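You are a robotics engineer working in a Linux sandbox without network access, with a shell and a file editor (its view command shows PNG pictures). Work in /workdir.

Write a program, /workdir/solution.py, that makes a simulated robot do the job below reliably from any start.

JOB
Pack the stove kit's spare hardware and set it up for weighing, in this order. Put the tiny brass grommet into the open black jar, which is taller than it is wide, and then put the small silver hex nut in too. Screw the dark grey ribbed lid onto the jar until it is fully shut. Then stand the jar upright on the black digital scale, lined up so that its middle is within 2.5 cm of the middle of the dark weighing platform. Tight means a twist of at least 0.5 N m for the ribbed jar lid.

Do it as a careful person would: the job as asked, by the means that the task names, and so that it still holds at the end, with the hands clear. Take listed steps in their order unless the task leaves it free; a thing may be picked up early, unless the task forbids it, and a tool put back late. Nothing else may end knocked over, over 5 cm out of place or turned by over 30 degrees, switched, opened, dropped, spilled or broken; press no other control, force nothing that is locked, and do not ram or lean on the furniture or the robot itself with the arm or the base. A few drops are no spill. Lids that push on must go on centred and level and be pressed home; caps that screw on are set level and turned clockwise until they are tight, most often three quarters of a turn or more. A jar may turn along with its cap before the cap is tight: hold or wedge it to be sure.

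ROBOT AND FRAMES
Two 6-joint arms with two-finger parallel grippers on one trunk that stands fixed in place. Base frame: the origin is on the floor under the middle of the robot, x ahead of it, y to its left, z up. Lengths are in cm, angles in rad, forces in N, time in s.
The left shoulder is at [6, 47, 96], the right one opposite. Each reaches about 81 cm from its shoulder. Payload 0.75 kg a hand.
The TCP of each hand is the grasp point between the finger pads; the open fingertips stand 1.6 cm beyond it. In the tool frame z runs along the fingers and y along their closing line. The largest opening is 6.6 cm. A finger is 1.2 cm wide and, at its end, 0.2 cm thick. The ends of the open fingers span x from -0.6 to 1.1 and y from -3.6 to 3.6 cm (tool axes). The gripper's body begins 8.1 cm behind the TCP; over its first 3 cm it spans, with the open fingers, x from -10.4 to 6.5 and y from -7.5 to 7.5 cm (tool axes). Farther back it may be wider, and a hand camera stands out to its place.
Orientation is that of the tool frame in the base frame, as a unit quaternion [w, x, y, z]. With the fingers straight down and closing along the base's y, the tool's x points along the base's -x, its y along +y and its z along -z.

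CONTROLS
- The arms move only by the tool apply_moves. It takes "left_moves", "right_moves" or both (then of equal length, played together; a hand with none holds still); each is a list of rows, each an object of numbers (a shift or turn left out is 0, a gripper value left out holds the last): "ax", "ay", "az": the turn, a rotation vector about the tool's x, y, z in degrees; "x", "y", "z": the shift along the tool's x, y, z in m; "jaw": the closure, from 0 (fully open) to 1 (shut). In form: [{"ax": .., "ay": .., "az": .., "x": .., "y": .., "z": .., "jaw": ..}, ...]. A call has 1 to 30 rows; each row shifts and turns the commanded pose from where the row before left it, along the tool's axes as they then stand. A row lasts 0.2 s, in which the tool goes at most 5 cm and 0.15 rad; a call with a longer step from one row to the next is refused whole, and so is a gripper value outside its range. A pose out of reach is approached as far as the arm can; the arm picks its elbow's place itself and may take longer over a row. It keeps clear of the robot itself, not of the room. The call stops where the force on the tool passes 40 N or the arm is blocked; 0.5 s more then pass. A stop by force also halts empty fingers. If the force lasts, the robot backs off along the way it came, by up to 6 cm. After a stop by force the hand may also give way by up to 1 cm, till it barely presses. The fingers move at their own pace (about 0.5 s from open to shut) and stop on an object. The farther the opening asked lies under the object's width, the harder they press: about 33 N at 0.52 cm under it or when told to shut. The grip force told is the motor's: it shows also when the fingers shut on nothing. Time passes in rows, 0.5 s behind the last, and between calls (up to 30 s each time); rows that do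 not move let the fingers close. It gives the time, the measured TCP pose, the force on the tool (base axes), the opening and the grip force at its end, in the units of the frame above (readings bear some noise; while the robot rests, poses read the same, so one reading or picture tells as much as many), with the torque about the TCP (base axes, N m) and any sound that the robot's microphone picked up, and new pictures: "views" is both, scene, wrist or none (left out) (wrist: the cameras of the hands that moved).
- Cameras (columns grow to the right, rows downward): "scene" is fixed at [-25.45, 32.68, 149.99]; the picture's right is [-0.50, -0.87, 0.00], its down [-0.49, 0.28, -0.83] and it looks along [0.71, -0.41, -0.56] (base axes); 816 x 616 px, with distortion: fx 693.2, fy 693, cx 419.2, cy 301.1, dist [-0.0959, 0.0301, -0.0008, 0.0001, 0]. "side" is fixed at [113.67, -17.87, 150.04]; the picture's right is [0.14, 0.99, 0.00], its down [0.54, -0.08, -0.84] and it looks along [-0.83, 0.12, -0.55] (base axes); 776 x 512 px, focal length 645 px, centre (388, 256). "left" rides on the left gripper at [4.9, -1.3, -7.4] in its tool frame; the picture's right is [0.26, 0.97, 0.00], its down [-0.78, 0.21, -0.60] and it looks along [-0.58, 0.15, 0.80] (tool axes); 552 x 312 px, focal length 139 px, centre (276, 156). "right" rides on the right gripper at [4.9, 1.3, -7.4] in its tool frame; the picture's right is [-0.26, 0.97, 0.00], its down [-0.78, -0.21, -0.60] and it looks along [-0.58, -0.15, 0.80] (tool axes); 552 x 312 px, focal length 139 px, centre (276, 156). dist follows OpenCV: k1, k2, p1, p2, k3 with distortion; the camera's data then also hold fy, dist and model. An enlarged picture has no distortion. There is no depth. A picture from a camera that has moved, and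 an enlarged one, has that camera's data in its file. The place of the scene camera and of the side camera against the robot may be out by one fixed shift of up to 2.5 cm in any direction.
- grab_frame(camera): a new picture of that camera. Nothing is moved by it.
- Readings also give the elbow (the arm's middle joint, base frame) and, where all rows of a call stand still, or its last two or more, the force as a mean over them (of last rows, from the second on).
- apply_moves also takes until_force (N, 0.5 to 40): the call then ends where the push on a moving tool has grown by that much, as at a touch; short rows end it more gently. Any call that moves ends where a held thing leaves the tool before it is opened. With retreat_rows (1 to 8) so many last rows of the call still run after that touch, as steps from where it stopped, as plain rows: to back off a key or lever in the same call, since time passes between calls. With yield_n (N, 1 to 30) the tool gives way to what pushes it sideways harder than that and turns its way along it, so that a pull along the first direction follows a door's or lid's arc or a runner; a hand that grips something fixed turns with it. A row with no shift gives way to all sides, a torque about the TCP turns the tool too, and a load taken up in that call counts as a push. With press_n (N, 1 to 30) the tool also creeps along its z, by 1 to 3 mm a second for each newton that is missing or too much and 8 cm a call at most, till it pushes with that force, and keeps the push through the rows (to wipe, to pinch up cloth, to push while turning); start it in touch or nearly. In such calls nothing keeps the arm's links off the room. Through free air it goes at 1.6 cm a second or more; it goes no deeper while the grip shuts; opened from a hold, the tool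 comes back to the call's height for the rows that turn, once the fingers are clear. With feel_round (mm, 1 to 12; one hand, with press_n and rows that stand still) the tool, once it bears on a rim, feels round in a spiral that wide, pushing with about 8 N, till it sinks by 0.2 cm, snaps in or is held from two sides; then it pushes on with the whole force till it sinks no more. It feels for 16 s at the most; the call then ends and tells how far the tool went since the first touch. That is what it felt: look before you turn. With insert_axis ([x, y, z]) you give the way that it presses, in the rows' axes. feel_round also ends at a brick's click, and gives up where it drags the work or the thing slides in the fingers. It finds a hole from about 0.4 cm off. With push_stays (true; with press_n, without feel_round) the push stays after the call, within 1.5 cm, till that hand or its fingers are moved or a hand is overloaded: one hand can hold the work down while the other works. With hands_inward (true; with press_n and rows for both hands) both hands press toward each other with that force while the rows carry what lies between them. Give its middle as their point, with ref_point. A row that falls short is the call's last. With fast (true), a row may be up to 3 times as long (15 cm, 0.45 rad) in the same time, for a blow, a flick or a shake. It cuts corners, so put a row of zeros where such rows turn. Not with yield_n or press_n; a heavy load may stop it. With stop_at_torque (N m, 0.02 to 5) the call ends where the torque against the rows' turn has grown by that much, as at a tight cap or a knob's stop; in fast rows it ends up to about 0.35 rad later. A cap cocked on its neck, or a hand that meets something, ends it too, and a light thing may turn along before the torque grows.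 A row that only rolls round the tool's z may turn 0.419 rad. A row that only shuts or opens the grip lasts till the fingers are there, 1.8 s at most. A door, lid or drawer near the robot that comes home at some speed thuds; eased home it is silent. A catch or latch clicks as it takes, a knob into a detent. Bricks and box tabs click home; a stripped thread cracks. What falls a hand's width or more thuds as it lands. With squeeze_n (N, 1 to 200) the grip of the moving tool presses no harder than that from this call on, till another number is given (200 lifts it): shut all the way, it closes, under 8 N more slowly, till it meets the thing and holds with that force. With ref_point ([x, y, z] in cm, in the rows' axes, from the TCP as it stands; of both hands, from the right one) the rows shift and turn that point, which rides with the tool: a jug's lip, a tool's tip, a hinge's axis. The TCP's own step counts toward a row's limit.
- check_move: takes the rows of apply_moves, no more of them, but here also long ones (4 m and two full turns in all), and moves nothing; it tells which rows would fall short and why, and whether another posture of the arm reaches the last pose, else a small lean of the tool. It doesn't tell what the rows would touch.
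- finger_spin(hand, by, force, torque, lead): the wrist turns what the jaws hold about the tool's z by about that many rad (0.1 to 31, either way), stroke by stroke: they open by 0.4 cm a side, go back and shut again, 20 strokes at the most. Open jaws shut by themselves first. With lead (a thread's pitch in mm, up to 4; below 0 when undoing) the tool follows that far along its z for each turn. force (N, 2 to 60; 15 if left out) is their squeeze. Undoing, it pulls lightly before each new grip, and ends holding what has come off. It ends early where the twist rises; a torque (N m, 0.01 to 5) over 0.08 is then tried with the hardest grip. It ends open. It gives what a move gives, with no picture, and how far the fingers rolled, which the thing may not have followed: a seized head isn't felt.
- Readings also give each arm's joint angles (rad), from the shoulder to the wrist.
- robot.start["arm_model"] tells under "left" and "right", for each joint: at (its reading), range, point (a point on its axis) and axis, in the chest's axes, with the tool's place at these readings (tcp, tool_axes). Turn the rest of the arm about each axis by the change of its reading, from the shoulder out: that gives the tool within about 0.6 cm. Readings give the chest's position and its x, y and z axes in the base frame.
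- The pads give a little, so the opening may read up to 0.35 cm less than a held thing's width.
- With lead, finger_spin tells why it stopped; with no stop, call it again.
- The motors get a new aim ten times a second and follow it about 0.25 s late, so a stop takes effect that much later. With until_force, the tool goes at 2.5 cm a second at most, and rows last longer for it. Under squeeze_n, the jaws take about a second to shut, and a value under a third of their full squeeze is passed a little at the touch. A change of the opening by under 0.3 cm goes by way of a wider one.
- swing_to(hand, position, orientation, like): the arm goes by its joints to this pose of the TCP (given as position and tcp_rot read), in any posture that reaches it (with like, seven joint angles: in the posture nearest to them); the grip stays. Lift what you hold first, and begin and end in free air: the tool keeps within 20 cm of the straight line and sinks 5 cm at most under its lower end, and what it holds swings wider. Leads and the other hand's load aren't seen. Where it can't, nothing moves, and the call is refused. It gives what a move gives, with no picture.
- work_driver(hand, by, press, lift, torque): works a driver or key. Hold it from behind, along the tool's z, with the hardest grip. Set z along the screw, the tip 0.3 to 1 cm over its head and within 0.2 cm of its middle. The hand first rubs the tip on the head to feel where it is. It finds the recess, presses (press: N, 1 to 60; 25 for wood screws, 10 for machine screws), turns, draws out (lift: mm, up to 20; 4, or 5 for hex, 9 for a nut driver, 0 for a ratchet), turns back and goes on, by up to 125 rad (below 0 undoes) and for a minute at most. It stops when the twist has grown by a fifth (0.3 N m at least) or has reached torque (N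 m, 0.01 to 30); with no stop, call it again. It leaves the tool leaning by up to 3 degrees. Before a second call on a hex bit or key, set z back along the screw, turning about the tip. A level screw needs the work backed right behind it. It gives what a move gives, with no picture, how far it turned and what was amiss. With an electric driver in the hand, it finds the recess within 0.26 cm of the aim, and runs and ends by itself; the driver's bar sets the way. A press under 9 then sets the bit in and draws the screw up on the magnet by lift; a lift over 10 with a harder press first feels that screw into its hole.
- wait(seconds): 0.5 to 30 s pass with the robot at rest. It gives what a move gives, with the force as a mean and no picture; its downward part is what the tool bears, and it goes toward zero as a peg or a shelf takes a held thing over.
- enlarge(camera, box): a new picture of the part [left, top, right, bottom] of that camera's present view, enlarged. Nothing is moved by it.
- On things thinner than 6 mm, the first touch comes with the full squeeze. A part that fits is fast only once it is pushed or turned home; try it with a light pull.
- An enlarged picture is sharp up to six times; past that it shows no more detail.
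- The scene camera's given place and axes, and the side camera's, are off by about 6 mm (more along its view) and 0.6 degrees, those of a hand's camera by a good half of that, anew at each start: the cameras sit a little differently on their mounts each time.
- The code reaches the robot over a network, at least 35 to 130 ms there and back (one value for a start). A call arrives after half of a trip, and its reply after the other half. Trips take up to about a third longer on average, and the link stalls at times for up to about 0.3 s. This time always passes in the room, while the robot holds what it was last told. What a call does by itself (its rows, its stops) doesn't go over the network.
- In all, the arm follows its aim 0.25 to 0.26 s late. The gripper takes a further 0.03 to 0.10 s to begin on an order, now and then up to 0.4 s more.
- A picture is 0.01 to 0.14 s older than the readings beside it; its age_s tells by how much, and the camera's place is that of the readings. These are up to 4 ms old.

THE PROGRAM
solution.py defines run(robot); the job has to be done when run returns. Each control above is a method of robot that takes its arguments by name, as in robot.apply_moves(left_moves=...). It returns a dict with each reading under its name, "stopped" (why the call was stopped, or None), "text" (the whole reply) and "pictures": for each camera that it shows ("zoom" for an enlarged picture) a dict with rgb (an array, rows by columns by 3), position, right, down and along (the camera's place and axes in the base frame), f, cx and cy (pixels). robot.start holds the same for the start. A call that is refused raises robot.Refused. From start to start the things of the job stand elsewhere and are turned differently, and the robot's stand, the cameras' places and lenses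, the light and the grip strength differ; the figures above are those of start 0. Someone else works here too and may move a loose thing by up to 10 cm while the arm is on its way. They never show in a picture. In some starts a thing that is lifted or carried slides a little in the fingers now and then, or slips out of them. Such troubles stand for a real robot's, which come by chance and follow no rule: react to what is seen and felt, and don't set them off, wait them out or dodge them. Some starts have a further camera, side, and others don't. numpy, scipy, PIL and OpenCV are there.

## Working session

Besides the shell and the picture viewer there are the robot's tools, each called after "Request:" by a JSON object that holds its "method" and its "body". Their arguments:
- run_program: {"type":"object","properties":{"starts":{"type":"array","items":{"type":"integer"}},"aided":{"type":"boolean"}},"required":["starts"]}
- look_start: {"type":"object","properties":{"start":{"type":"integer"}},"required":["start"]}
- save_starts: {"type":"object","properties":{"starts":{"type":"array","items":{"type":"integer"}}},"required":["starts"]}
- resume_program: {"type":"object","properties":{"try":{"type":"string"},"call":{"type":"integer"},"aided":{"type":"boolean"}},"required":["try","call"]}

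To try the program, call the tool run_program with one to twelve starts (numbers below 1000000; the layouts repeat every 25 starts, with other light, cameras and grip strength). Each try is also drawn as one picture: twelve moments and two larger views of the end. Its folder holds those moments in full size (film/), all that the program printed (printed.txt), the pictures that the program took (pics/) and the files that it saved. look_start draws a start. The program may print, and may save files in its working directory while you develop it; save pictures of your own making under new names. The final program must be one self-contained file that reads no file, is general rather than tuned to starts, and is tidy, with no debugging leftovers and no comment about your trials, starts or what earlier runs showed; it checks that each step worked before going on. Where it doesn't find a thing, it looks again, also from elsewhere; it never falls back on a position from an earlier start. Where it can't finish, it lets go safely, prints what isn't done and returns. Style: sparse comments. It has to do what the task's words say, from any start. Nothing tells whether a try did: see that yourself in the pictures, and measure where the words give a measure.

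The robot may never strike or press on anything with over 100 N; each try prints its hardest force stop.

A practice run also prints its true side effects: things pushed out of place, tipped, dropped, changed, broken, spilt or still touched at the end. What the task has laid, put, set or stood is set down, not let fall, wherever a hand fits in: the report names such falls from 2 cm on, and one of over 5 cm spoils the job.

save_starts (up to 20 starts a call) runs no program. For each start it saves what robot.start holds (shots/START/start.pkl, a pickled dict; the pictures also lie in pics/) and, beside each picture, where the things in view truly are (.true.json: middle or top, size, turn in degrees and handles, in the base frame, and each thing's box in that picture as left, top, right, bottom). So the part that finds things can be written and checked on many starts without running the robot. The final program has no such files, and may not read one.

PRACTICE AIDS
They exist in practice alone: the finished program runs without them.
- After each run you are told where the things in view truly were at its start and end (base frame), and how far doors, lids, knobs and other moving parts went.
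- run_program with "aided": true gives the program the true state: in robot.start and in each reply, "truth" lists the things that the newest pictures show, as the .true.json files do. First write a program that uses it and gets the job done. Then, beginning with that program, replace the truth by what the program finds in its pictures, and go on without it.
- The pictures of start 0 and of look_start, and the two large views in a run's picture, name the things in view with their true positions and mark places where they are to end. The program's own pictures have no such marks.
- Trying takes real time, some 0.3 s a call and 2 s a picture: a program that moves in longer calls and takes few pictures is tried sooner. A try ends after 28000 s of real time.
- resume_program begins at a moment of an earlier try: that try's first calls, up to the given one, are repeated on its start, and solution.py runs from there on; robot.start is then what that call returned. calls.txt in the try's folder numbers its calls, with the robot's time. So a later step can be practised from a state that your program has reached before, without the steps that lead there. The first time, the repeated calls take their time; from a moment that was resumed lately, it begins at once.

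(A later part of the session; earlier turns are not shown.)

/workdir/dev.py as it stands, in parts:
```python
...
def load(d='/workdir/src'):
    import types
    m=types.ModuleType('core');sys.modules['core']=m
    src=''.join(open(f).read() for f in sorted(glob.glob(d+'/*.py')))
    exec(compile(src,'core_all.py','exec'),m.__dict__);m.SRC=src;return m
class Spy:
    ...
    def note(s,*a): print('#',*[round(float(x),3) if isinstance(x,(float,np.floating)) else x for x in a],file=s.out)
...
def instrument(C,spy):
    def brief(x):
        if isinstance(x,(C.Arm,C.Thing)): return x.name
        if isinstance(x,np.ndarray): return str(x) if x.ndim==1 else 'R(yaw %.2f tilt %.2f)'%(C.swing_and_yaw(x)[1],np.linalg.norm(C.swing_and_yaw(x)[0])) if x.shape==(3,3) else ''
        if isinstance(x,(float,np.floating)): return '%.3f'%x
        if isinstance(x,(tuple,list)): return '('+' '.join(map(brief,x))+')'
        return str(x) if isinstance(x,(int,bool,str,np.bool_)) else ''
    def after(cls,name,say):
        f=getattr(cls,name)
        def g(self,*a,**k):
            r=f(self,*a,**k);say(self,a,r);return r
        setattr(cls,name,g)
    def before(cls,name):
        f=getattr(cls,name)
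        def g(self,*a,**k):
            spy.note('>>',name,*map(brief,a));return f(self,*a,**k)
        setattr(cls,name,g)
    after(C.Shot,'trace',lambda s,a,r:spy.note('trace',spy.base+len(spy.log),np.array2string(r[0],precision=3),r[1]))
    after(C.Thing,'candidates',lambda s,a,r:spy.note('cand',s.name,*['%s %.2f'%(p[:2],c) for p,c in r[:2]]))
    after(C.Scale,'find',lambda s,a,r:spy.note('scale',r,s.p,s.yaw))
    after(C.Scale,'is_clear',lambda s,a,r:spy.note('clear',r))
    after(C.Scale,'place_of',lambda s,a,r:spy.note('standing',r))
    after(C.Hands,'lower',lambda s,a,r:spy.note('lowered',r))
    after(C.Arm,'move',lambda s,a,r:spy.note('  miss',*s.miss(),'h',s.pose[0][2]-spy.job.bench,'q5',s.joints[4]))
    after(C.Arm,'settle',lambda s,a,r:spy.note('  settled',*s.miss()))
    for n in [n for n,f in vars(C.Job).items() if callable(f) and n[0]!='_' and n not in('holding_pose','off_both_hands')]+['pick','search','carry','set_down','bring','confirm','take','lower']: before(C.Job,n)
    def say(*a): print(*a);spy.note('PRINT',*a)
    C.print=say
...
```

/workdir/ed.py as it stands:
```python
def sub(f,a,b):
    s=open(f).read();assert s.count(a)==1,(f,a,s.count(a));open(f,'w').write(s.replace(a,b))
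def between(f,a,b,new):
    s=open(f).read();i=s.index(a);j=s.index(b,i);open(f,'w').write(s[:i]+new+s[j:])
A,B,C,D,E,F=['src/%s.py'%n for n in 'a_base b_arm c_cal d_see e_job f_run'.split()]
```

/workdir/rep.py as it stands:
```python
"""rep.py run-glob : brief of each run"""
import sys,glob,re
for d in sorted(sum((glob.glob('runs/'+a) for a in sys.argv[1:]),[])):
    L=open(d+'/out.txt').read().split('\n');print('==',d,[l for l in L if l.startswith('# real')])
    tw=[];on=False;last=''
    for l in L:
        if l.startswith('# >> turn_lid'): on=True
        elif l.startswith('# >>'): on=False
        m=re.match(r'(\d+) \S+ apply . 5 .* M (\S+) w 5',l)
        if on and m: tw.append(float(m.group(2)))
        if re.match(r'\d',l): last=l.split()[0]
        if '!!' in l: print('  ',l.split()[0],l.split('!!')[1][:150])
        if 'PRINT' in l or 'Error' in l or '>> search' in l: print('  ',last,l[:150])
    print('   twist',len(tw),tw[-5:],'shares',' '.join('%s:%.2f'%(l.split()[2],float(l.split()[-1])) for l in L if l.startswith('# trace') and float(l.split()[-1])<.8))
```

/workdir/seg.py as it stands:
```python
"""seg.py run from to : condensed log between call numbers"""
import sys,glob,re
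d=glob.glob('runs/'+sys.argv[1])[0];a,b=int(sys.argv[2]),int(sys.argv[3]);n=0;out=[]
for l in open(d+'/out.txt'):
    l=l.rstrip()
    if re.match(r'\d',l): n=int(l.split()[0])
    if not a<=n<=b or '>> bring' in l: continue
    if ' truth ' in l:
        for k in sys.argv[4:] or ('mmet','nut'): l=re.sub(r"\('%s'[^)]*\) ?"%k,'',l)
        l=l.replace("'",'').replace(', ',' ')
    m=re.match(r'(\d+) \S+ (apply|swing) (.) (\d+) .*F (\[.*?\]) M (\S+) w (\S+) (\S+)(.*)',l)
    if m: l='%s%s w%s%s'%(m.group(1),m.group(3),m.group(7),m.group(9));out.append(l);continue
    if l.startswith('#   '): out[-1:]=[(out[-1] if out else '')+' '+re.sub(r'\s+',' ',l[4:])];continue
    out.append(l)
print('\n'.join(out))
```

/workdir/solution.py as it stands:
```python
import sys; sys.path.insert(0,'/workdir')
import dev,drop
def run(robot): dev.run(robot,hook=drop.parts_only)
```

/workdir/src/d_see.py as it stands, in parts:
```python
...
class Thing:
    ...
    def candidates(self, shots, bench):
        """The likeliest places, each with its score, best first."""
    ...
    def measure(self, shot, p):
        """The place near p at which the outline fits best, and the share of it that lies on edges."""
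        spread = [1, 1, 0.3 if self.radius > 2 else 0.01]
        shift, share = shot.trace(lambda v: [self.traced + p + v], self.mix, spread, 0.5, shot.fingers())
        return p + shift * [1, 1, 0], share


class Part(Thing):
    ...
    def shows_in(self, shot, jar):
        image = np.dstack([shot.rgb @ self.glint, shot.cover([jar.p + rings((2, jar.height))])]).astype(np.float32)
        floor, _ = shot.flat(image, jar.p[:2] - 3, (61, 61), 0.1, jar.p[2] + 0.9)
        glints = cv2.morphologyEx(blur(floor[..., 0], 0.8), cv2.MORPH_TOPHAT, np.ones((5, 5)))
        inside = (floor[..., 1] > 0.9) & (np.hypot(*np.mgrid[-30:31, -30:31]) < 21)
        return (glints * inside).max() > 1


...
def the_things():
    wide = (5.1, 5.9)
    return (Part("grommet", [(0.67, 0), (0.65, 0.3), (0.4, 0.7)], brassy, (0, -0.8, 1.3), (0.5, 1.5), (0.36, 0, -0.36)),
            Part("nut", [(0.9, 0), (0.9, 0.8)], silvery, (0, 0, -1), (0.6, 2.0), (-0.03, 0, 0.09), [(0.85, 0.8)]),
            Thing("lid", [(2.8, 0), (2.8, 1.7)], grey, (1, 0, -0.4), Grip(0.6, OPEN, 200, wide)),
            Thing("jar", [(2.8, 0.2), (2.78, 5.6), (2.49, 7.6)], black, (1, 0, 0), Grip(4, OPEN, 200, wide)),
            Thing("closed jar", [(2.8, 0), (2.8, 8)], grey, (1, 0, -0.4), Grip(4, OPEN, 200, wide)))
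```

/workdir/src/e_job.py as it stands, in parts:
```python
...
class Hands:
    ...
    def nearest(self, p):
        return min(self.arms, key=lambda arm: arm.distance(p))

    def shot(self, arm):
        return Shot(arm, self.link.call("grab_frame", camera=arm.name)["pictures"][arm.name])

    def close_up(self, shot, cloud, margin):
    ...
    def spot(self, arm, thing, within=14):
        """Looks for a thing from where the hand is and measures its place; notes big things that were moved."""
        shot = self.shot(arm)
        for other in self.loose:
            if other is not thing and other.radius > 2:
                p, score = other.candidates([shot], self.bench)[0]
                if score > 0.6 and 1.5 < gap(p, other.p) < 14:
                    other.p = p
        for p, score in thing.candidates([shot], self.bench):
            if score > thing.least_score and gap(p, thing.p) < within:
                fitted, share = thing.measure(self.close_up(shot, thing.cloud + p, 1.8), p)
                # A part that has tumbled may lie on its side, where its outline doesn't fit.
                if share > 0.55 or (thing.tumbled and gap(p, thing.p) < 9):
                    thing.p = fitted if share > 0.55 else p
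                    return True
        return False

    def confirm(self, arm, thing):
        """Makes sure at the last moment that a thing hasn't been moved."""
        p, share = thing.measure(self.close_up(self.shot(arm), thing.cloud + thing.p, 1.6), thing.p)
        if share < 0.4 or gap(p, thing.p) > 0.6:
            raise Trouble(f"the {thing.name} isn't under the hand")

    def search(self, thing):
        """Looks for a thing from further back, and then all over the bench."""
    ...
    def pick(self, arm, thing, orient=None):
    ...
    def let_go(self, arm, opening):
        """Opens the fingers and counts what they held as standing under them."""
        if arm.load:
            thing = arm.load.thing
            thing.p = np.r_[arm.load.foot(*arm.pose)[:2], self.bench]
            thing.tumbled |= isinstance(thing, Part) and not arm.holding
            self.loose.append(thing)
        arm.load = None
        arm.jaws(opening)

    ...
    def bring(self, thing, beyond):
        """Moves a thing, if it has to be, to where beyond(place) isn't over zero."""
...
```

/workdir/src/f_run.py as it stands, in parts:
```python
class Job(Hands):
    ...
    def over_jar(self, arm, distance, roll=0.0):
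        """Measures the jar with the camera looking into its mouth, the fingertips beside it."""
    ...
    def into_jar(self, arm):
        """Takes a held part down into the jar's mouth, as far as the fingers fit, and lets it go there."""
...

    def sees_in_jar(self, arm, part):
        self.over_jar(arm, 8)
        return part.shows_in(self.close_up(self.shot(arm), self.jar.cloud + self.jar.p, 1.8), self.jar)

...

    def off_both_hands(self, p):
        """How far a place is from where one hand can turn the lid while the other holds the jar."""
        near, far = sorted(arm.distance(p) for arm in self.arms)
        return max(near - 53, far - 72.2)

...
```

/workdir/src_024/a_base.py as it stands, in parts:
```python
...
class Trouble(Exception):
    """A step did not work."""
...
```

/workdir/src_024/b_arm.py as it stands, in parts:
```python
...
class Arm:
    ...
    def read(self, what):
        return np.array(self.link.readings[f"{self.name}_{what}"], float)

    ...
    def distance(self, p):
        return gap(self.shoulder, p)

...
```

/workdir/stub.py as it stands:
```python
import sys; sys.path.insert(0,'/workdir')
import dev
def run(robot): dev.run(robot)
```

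```bash
cd /workdir && python3 - <<'E'
from ed import *
sub(D,'return (glints * inside).max() > 1','return np.count_nonzero(glints * inside > 1) > 20')
sub(D,'(0.36, 0, -0.36)','(0.6, 0, -0.6)')
sub(D,'(-0.03, 0, 0.09)','(-0.035, 0, 0.1)')
E
python3 - <<'E'
import off,pickle,numpy as np
from core import *
O=pickle.load(open('v/floor.pkl','rb'));g,n,l,j,c=the_things()
from collections import Counter
c=Counter()
for d,inn,mode,k,p,s in O:
    j.p=p
    if not inn[1]: c['grommet',bool(inn[0]),mode if inn[0] else '',bool(g.shows_in(s,j))]+=1
    c['nut',bool(inn[1]),mode if inn[1] else '',bool(n.shows_in(s,j))]+=1
for k in sorted(c): print(k,c[k])
E
python3 rep.py '026*' | cut -c1-200; python3 seg.py 026_start225 58 104 lid jar nut | cut -c1-170 | grep -v "cand lid\|cand jar"
```

```text
('grommet', False, '', False) 58
('grommet', True, '5', False) 6
('grommet', True, '5', True) 44
('grommet', True, '8', False) 8
('grommet', True, '8', True) 44
('nut', False, '', False) 160
('nut', True, '8', False) 17
('nut', True, '8', True) 29
== runs/026_start213 ['# real 566.354']
   61  heard: thud
   63 # PRINT Trouble: forced drop.
   114 # PRINT Trouble: forced drop.
   280 # PRINT The job is done.
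   twist 29 [0.03, 0.06, 0.18, 0.51, 0.87] shares 194:0.66 256:0.75 260:0.76
== runs/026_start215 ['# real 603.214']
   61  heard: thud
   63 # PRINT Trouble: forced drop.
   102 # >> search nut
   123 # PRINT Trouble: forced drop.
   161 # PRINT Trouble: the nut isn't where it was.
   328 # PRINT The job is done.
   twist 29 [0.08, 0.02, 0.15, 0.48, 0.86] shares 223:0.80 238:0.62 302:0.74 306:0.64
== runs/026_start217 ['# real 575.135']
   62  heard: thud
   64 # PRINT Trouble: forced drop.
   122  heard: thud
   124 # PRINT Trouble: forced drop.
   299 # PRINT The job is done.
   twist 29 [0.1, 0.12, 0.28, 0.56, 0.86] shares 210:0.59 273:0.77 277:0.69
== runs/026_start220 ['# real 576.458']
   64 # PRINT Trouble: forced drop.
   139 # PRINT Trouble: the nut isn't under the hand.
   159  heard: thud
   161 # PRINT Trouble: forced drop.
   326 # PRINT The job is done.
   twist 29 [0.15, 0.06, 0.24, 0.48, 0.88] shares 140:0.00 238:0.61 300:0.69 304:0.70
== runs/026_start222 ['# real 535.948']
   61  heard: thud
   63 # PRINT Trouble: forced drop.
   116 # PRINT Trouble: forced drop.
   264 # PRINT The job is done.
   twist 29 [0.06, 0.08, 0.24, 0.52, 0.9] shares 173:0.79 179:0.65
== runs/026_start223 ['# real 637.739']
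   63  heard: thud stopped in row 8 (left hand): the held thing left the tool; the commanded pose is now the measured one
   64 # PRINT Trouble: a move of the left arm ended early (stopped in row 8 (left hand): the held thing left the tool; the commanded pose is now the measure
   72 # >> search grommet
   86 # >> search grommet
   100 # >> search grommet
   111 # PRINT Trouble: the grommet isn't where it was.
   190  heard: thud
   192 # PRINT Trouble: forced drop.
   366 # PRINT The job is done.
   twist 29 [0.15, 0.04, 0.21, 0.52, 0.83] shares 69:0.63 84:0.59 98:0.60 112:0.58 148:0.61 165:0.80 267:0.71 274:0.61 330:0.76 337:0.65 343:0.68
== runs/026_start224 ['# real 619.977']
   62  heard: thud
   64 # PRINT Trouble: forced drop.
   141  heard: thud
   143 # PRINT Trouble: forced drop.
   350 # PRINT The job is done.
   twist 29 [0.09, -0.04, 0.21, 0.5, 0.87] shares 262:0.60 317:0.78 324:0.70 328:0.70
== runs/026_start225 ['# real 562.577']
   63  heard: thud stopped in row 6 (left hand): the held thing left the tool; the commanded pose is now the measured one
   64 # PRINT Trouble: a move of the left arm ended early (stopped in row 6 (left hand): the held thing left the tool; the commanded pose is now the measure
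   84 # PRINT Trouble: forced drop.
   104  stopped in row 4 (left hand): the held thing left the tool; the commanded pose is now the measured one
   105 # PRINT Trouble: a move of the left arm ended early (stopped in row 4 (left hand): the held thing left the tool; the commanded pose is now the measure
   128  heard: thud
   130 # PRINT Trouble: forced drop.
   306 # PRINT The job is done.
   twist 29 [0.07, 0.05, 0.25, 0.55, 0.92] shares 215:0.61 272:0.72 279:0.75 283:0.76
== runs/026_start226 ['# real 551.349']
   62  heard: thud
   64 # PRINT Trouble: forced drop.
   141  heard: thud
   143 # PRINT Trouble: forced drop.
   311 # PRINT The job is done.
   twist 29 [0.11, 0.01, 0.26, 0.57, 0.88] shares 224:0.63 286:0.78 291:0.77
== runs/026_start227 ['# real 602.676']
   62  heard: thud
   64 # PRINT Trouble: forced drop.
   145  heard: thud
   147 # PRINT Trouble: forced drop.
   315 # PRINT The job is done.
   twist 29 [0.08, 0.07, 0.11, 0.43, 0.81] shares 226:0.61 288:0.72 292:0.77
59l w3.2 miss [ 0.07 -0.11 -0.34] 0.002 h 1.639 q5 1.028
60l w3.2 miss [ 0.05 -0.08 -0.2 ] 0.0 h 1.69 q5 1.03
61l w1.2
62l w1.2 miss [ 0.11 -0.04 -0.03] 0.002 h 2.721 q5 1.063
# >> into_jar left
# >> over_jar left 5
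63l w0.0 !! heard: thud stopped in row 6 (left hand): the held thing left the tool; the commanded pose is now the measured one
64l w0.0
# PRINT Trouble: a move of the left arm ended early (stopped in row 6 (left hand): the held thing left the tool; the commanded pose is now the measured one).
# >> recover
65l w0.59
# >> put_in grommet
# >> pick left grommet
66l w6.6
67l w6.6 miss [ 0.03 -0.01 -0.08] 0.0 h 11.179 q5 1.321
68 truth (mmet [47.4 42.9 86.5] 168.0 13) ( jar [34.4 13.9 89.8] 111.0 0) ( lid [43.0 3.0 86.8] -90.0 0)
# cand grommet [47.2 42.6] 0.51 [47.2 46.2] 0.00
# trace 69 [0.384 0.326 0.001] 0.979
70l w6.6 miss [-0.09 0.01 -0.11] 0.003 h 13.112 q5 1.386
71l w6.6 miss [ 0.11 -0.18 0.12] 0.006 h 10.976 q5 1.346
72 truth (mmet [47.4 42.9 86.5] 168.0 13) ( jar [34.4 13.9 89.8] 111.0 0) 
# cand grommet [47.4 42.8] 0.41 [47.4 29.8] 0.00
# trace 73 [ 0.228  0.021 -0.   ] 0.978
74l w3.2
75l w3.2 miss [-0.07 0.05 -0.23] 0.006 h 3.227 q5 1.117
76l w3.2
77l w3.2 settled [ 0.02 0. -0.04] 0.005
# >> take left grommet [47.93 42.79 87.48] R(yaw -0.10 tilt 0.00)
78l w3.2 miss [-0.07 0.01 -0.57] 0.008 h 1.868 q5 1.075
79l w3.2 miss [-0.13 0.06 -0.15] 0.007 h 1.868 q5 1.072
80l w1.2
81l w1.19
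# FORCED DROP grommet row 2 of 5 [47.33 42.64 86.98]
82l w1.78
83l w0.0
84l w0.0
# PRINT Trouble: forced drop.
# >> recover
85l w0.6
86l w0.6 miss [-0.11 0.18 0.38] 0.003 h 12.623 q5 1.408
# >> put_in grommet
# >> pick left grommet
87l w6.62
88l w6.62 miss [-0.06 0.09 0.33] 0.003 h 10.77 q5 1.346
89 truth (mmet [47.0 42.8 86.4] 175.0 8) ( jar [34.4 13.9 89.8] 111.0 0) 
# cand grommet [47.  42.6] 0.53 [47.2 16.8] 0.00
# trace 90 [ 0.272  0.067 -0.   ] 0.974
91l w3.2
92l w3.2 miss [-0.02 -0.02 0.42] 0.005 h 2.581 q5 1.101
93l w3.2 settled [-0.05 0.03 0.01] 0.005
# >> take left grommet [47.57 42.64 87.48] R(yaw -0.10 tilt 0.00)
94l w3.2 miss [-0.02 0.01 -0.54] 0.007 h 1.843 q5 1.065
95l w3.2 miss [ 0.18 0.07 -0.15] 0.004 h 1.843 q5 1.075
96l w1.12
97l w1.12 miss [0.01 0.14 0.14] 0.005 h 2.748 q5 1.103
# >> into_jar left
# >> over_jar left 5
98l w1.12 miss [0.22 0.06 0.2 ] 0.008 h 12.798 q5 1.408
99l w1.12 miss [-0.08 -0.03 0.04] 0.007 h 12.564 q5 1.525
100 truth (mmet [37.2 10.6 97.2] 131.0 8) ( jar [34.4 13.9 89.8] 111.0 0) ( lid [43.0 3.0 86.8] -90.0 0)
# trace 101 [ 0.111 -0.025 -0.037] 1.0
102l w1.12 miss [-0.03 0.17 0.21] 0.004 h 9.792 q5 1.342
103l w1.12
104l w0.02 !! stopped in row 4 (left hand): the held thing left the tool; the commanded pose is now the measured one
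```

```bash
cd /workdir && python3 - <<'E'
import pickle,numpy as np
R=pickle.load(open('v/bare.pkl','rb'))
F=[r for r in R if r[4]>(.35 if r[2]=='nut' else .15) and r[6]>2.5 and 0<r[8]<88 and r[3][0]<49 and r[1]<130]
print(len({(r[0],r[1]) for r in R if r[1]<130}),'shots',len(F))
for r in sorted(F,key=lambda r:-r[4])[:25]: print(*r)
E
```

```text
604 shots 24
024_start203 87 nut [47.6 14.2] 0.71 0.76 15.36 0 86.4
025_start214 89 nut [47.8 21. ] 0.71 0.47 28.32 0 86.4
025_start212 127 nut [47.4 20.6] 0.65 0.74 16.12 0 86.4
024_start207 50 nut [47.8 20.6] 0.64 0.59 25.33 0 86.4
024_start201 55 nut [47.6 25.2] 0.59 0.69 27.86 0 86.4
025_start216 88 nut [48.  20.6] 0.58 0.41 25.84 0 86.4
024_start208 89 nut [46.2 24.6] 0.49 0.92 26.32 0 86.4
025_start214 55 nut [46.6 20.6] 0.47 0.82 27.07 0 86.4
023_start40 82 nut [ 48.6 -40. ] 0.46 0.98 33.45 0 86.4
025_start216 95 nut [44.4  4.8] 0.46 1.0 13.6 0 86.4
025_start219 70 nut [48.2 26. ] 0.45 0.52 29.71 0 86.4
025_start214 96 nut [44.   5.4] 0.44 1.0 21.32 0 86.4
023_start12 50 nut [46.6 55.8] 0.43 0.73 48.15 0 86.4
024_start208 50 nut [47.4 25.2] 0.42 0.62 25.19 0 86.4
023_start1 45 nut [ 24. -34.] 0.41 0.46 41.65 0 86.4
024_start205 89 nut [48.6 -9.4] 0.41 0.98 19.04 0 86.4
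023_start40 119 nut [ 48.8 -39.4] 0.4 0.99 28.78 180 86.8
023_start40 124 nut [ 48.6 -39.8] 0.4 0.99 29.11 180 86.8
023_start41 118 grommet [ 48.8 -28. ] 0.39 0.8 43.0 180 86.8
024_start200 126 nut [48.4 19.4] 0.38 0.7 14.91 1 87.5
024_start210 42 nut [48.6 -5. ] 0.36 0.95 13.82 0 86.4
024_start201 87 grommet [ 48.6 -21.6] 0.26 0.99 36.74 0 86.8
024_start205 81 grommet [ 48.8 -27.8] 0.17 0.92 44.61 0 86.8
024_start205 79 grommet [ 48.8 -27.8] 0.16 0.92 44.61 0 86.8
```

```bash
cd /workdir && python3 - <<'E'
from ed import *
between(E,'''        for p, score in thing.candidates([shot], self.bench):
            if score > thing.least_score''','    def confirm','''        places = [p for p, score in thing.candidates([shot], self.bench)
                  if score > thing.least_score and gap(p, thing.p) < within]
        for p in places:
            p, share = thing.measure(self.close_up(shot, thing.cloud + p, 1.8), p)
            if share > 0.55:
                thing.p = p
                return True
        # A part that has tumbled may lie on its side, where its outline doesn't fit.
        for p in sorted(places, key=lambda p: gap(p, thing.p)):
            if thing.tumbled and gap(p, thing.p) < 9:
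                thing.p = p
                return True
        return False

''')
sub(E,'thing.tumbled |= isinstance','thing.tumbled = isinstance')
between(F,'    def sees_in_jar','    def off_both_hands','''    def is_in_jar(self, arm, part):
        """Tells whether a part shows in the jar, or was let go in its mouth and isn't on the bench."""
        jar = self.jar
        self.over_jar(arm, 8)
        if part.shows_in(self.close_up(self.shot(arm), jar.cloud + jar.p, 1.8), jar):
            return True
        return gap(part.p, jar.p) < 2.2 and not (self.search(part) if part.tumbled else self.spot(arm, part))

    def put_in(self, part):
        jar = self.jar
        # A part that has slipped close to the jar may be in it already.
        if gap(part.p, jar.p) > 5.5 or not self.is_in_jar(self.nearest(jar.p), part):
            self.bring(jar, lambda p: max(self.nearest(p).distance(p) - 57, 5.5 - gap(p, part.p)))
            arm = min(self.arms, key=lambda arm: max(3 * (arm.distance(jar.p) - 57), min(arm.distance(part.p) - 63, 0)))
            self.bring(part, lambda p: arm.distance(p) - 63)
            self.pick(arm, part)
            self.into_jar(arm)
            if not self.is_in_jar(arm, part):
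                raise Trouble(f"the {part.name} isn't in the jar")
        self.loose.remove(part)

''')
E
python3 - <<'E'
s=open('/workdir/dev.py').read()
s=s.replace("    after(C.Hands,'lower',","    after(C.Part,'shows_in',lambda s,a,r:spy.note('shows',s.name,r,'gap',C.gap(s.p,a[1].p)))\n    after(C.Hands,'lower',")
open('/workdir/dev.py','w').write(s)
E
cp stub.py solution.py; python3 -c "import dev;dev.load()"
```

```text
(no output)
```

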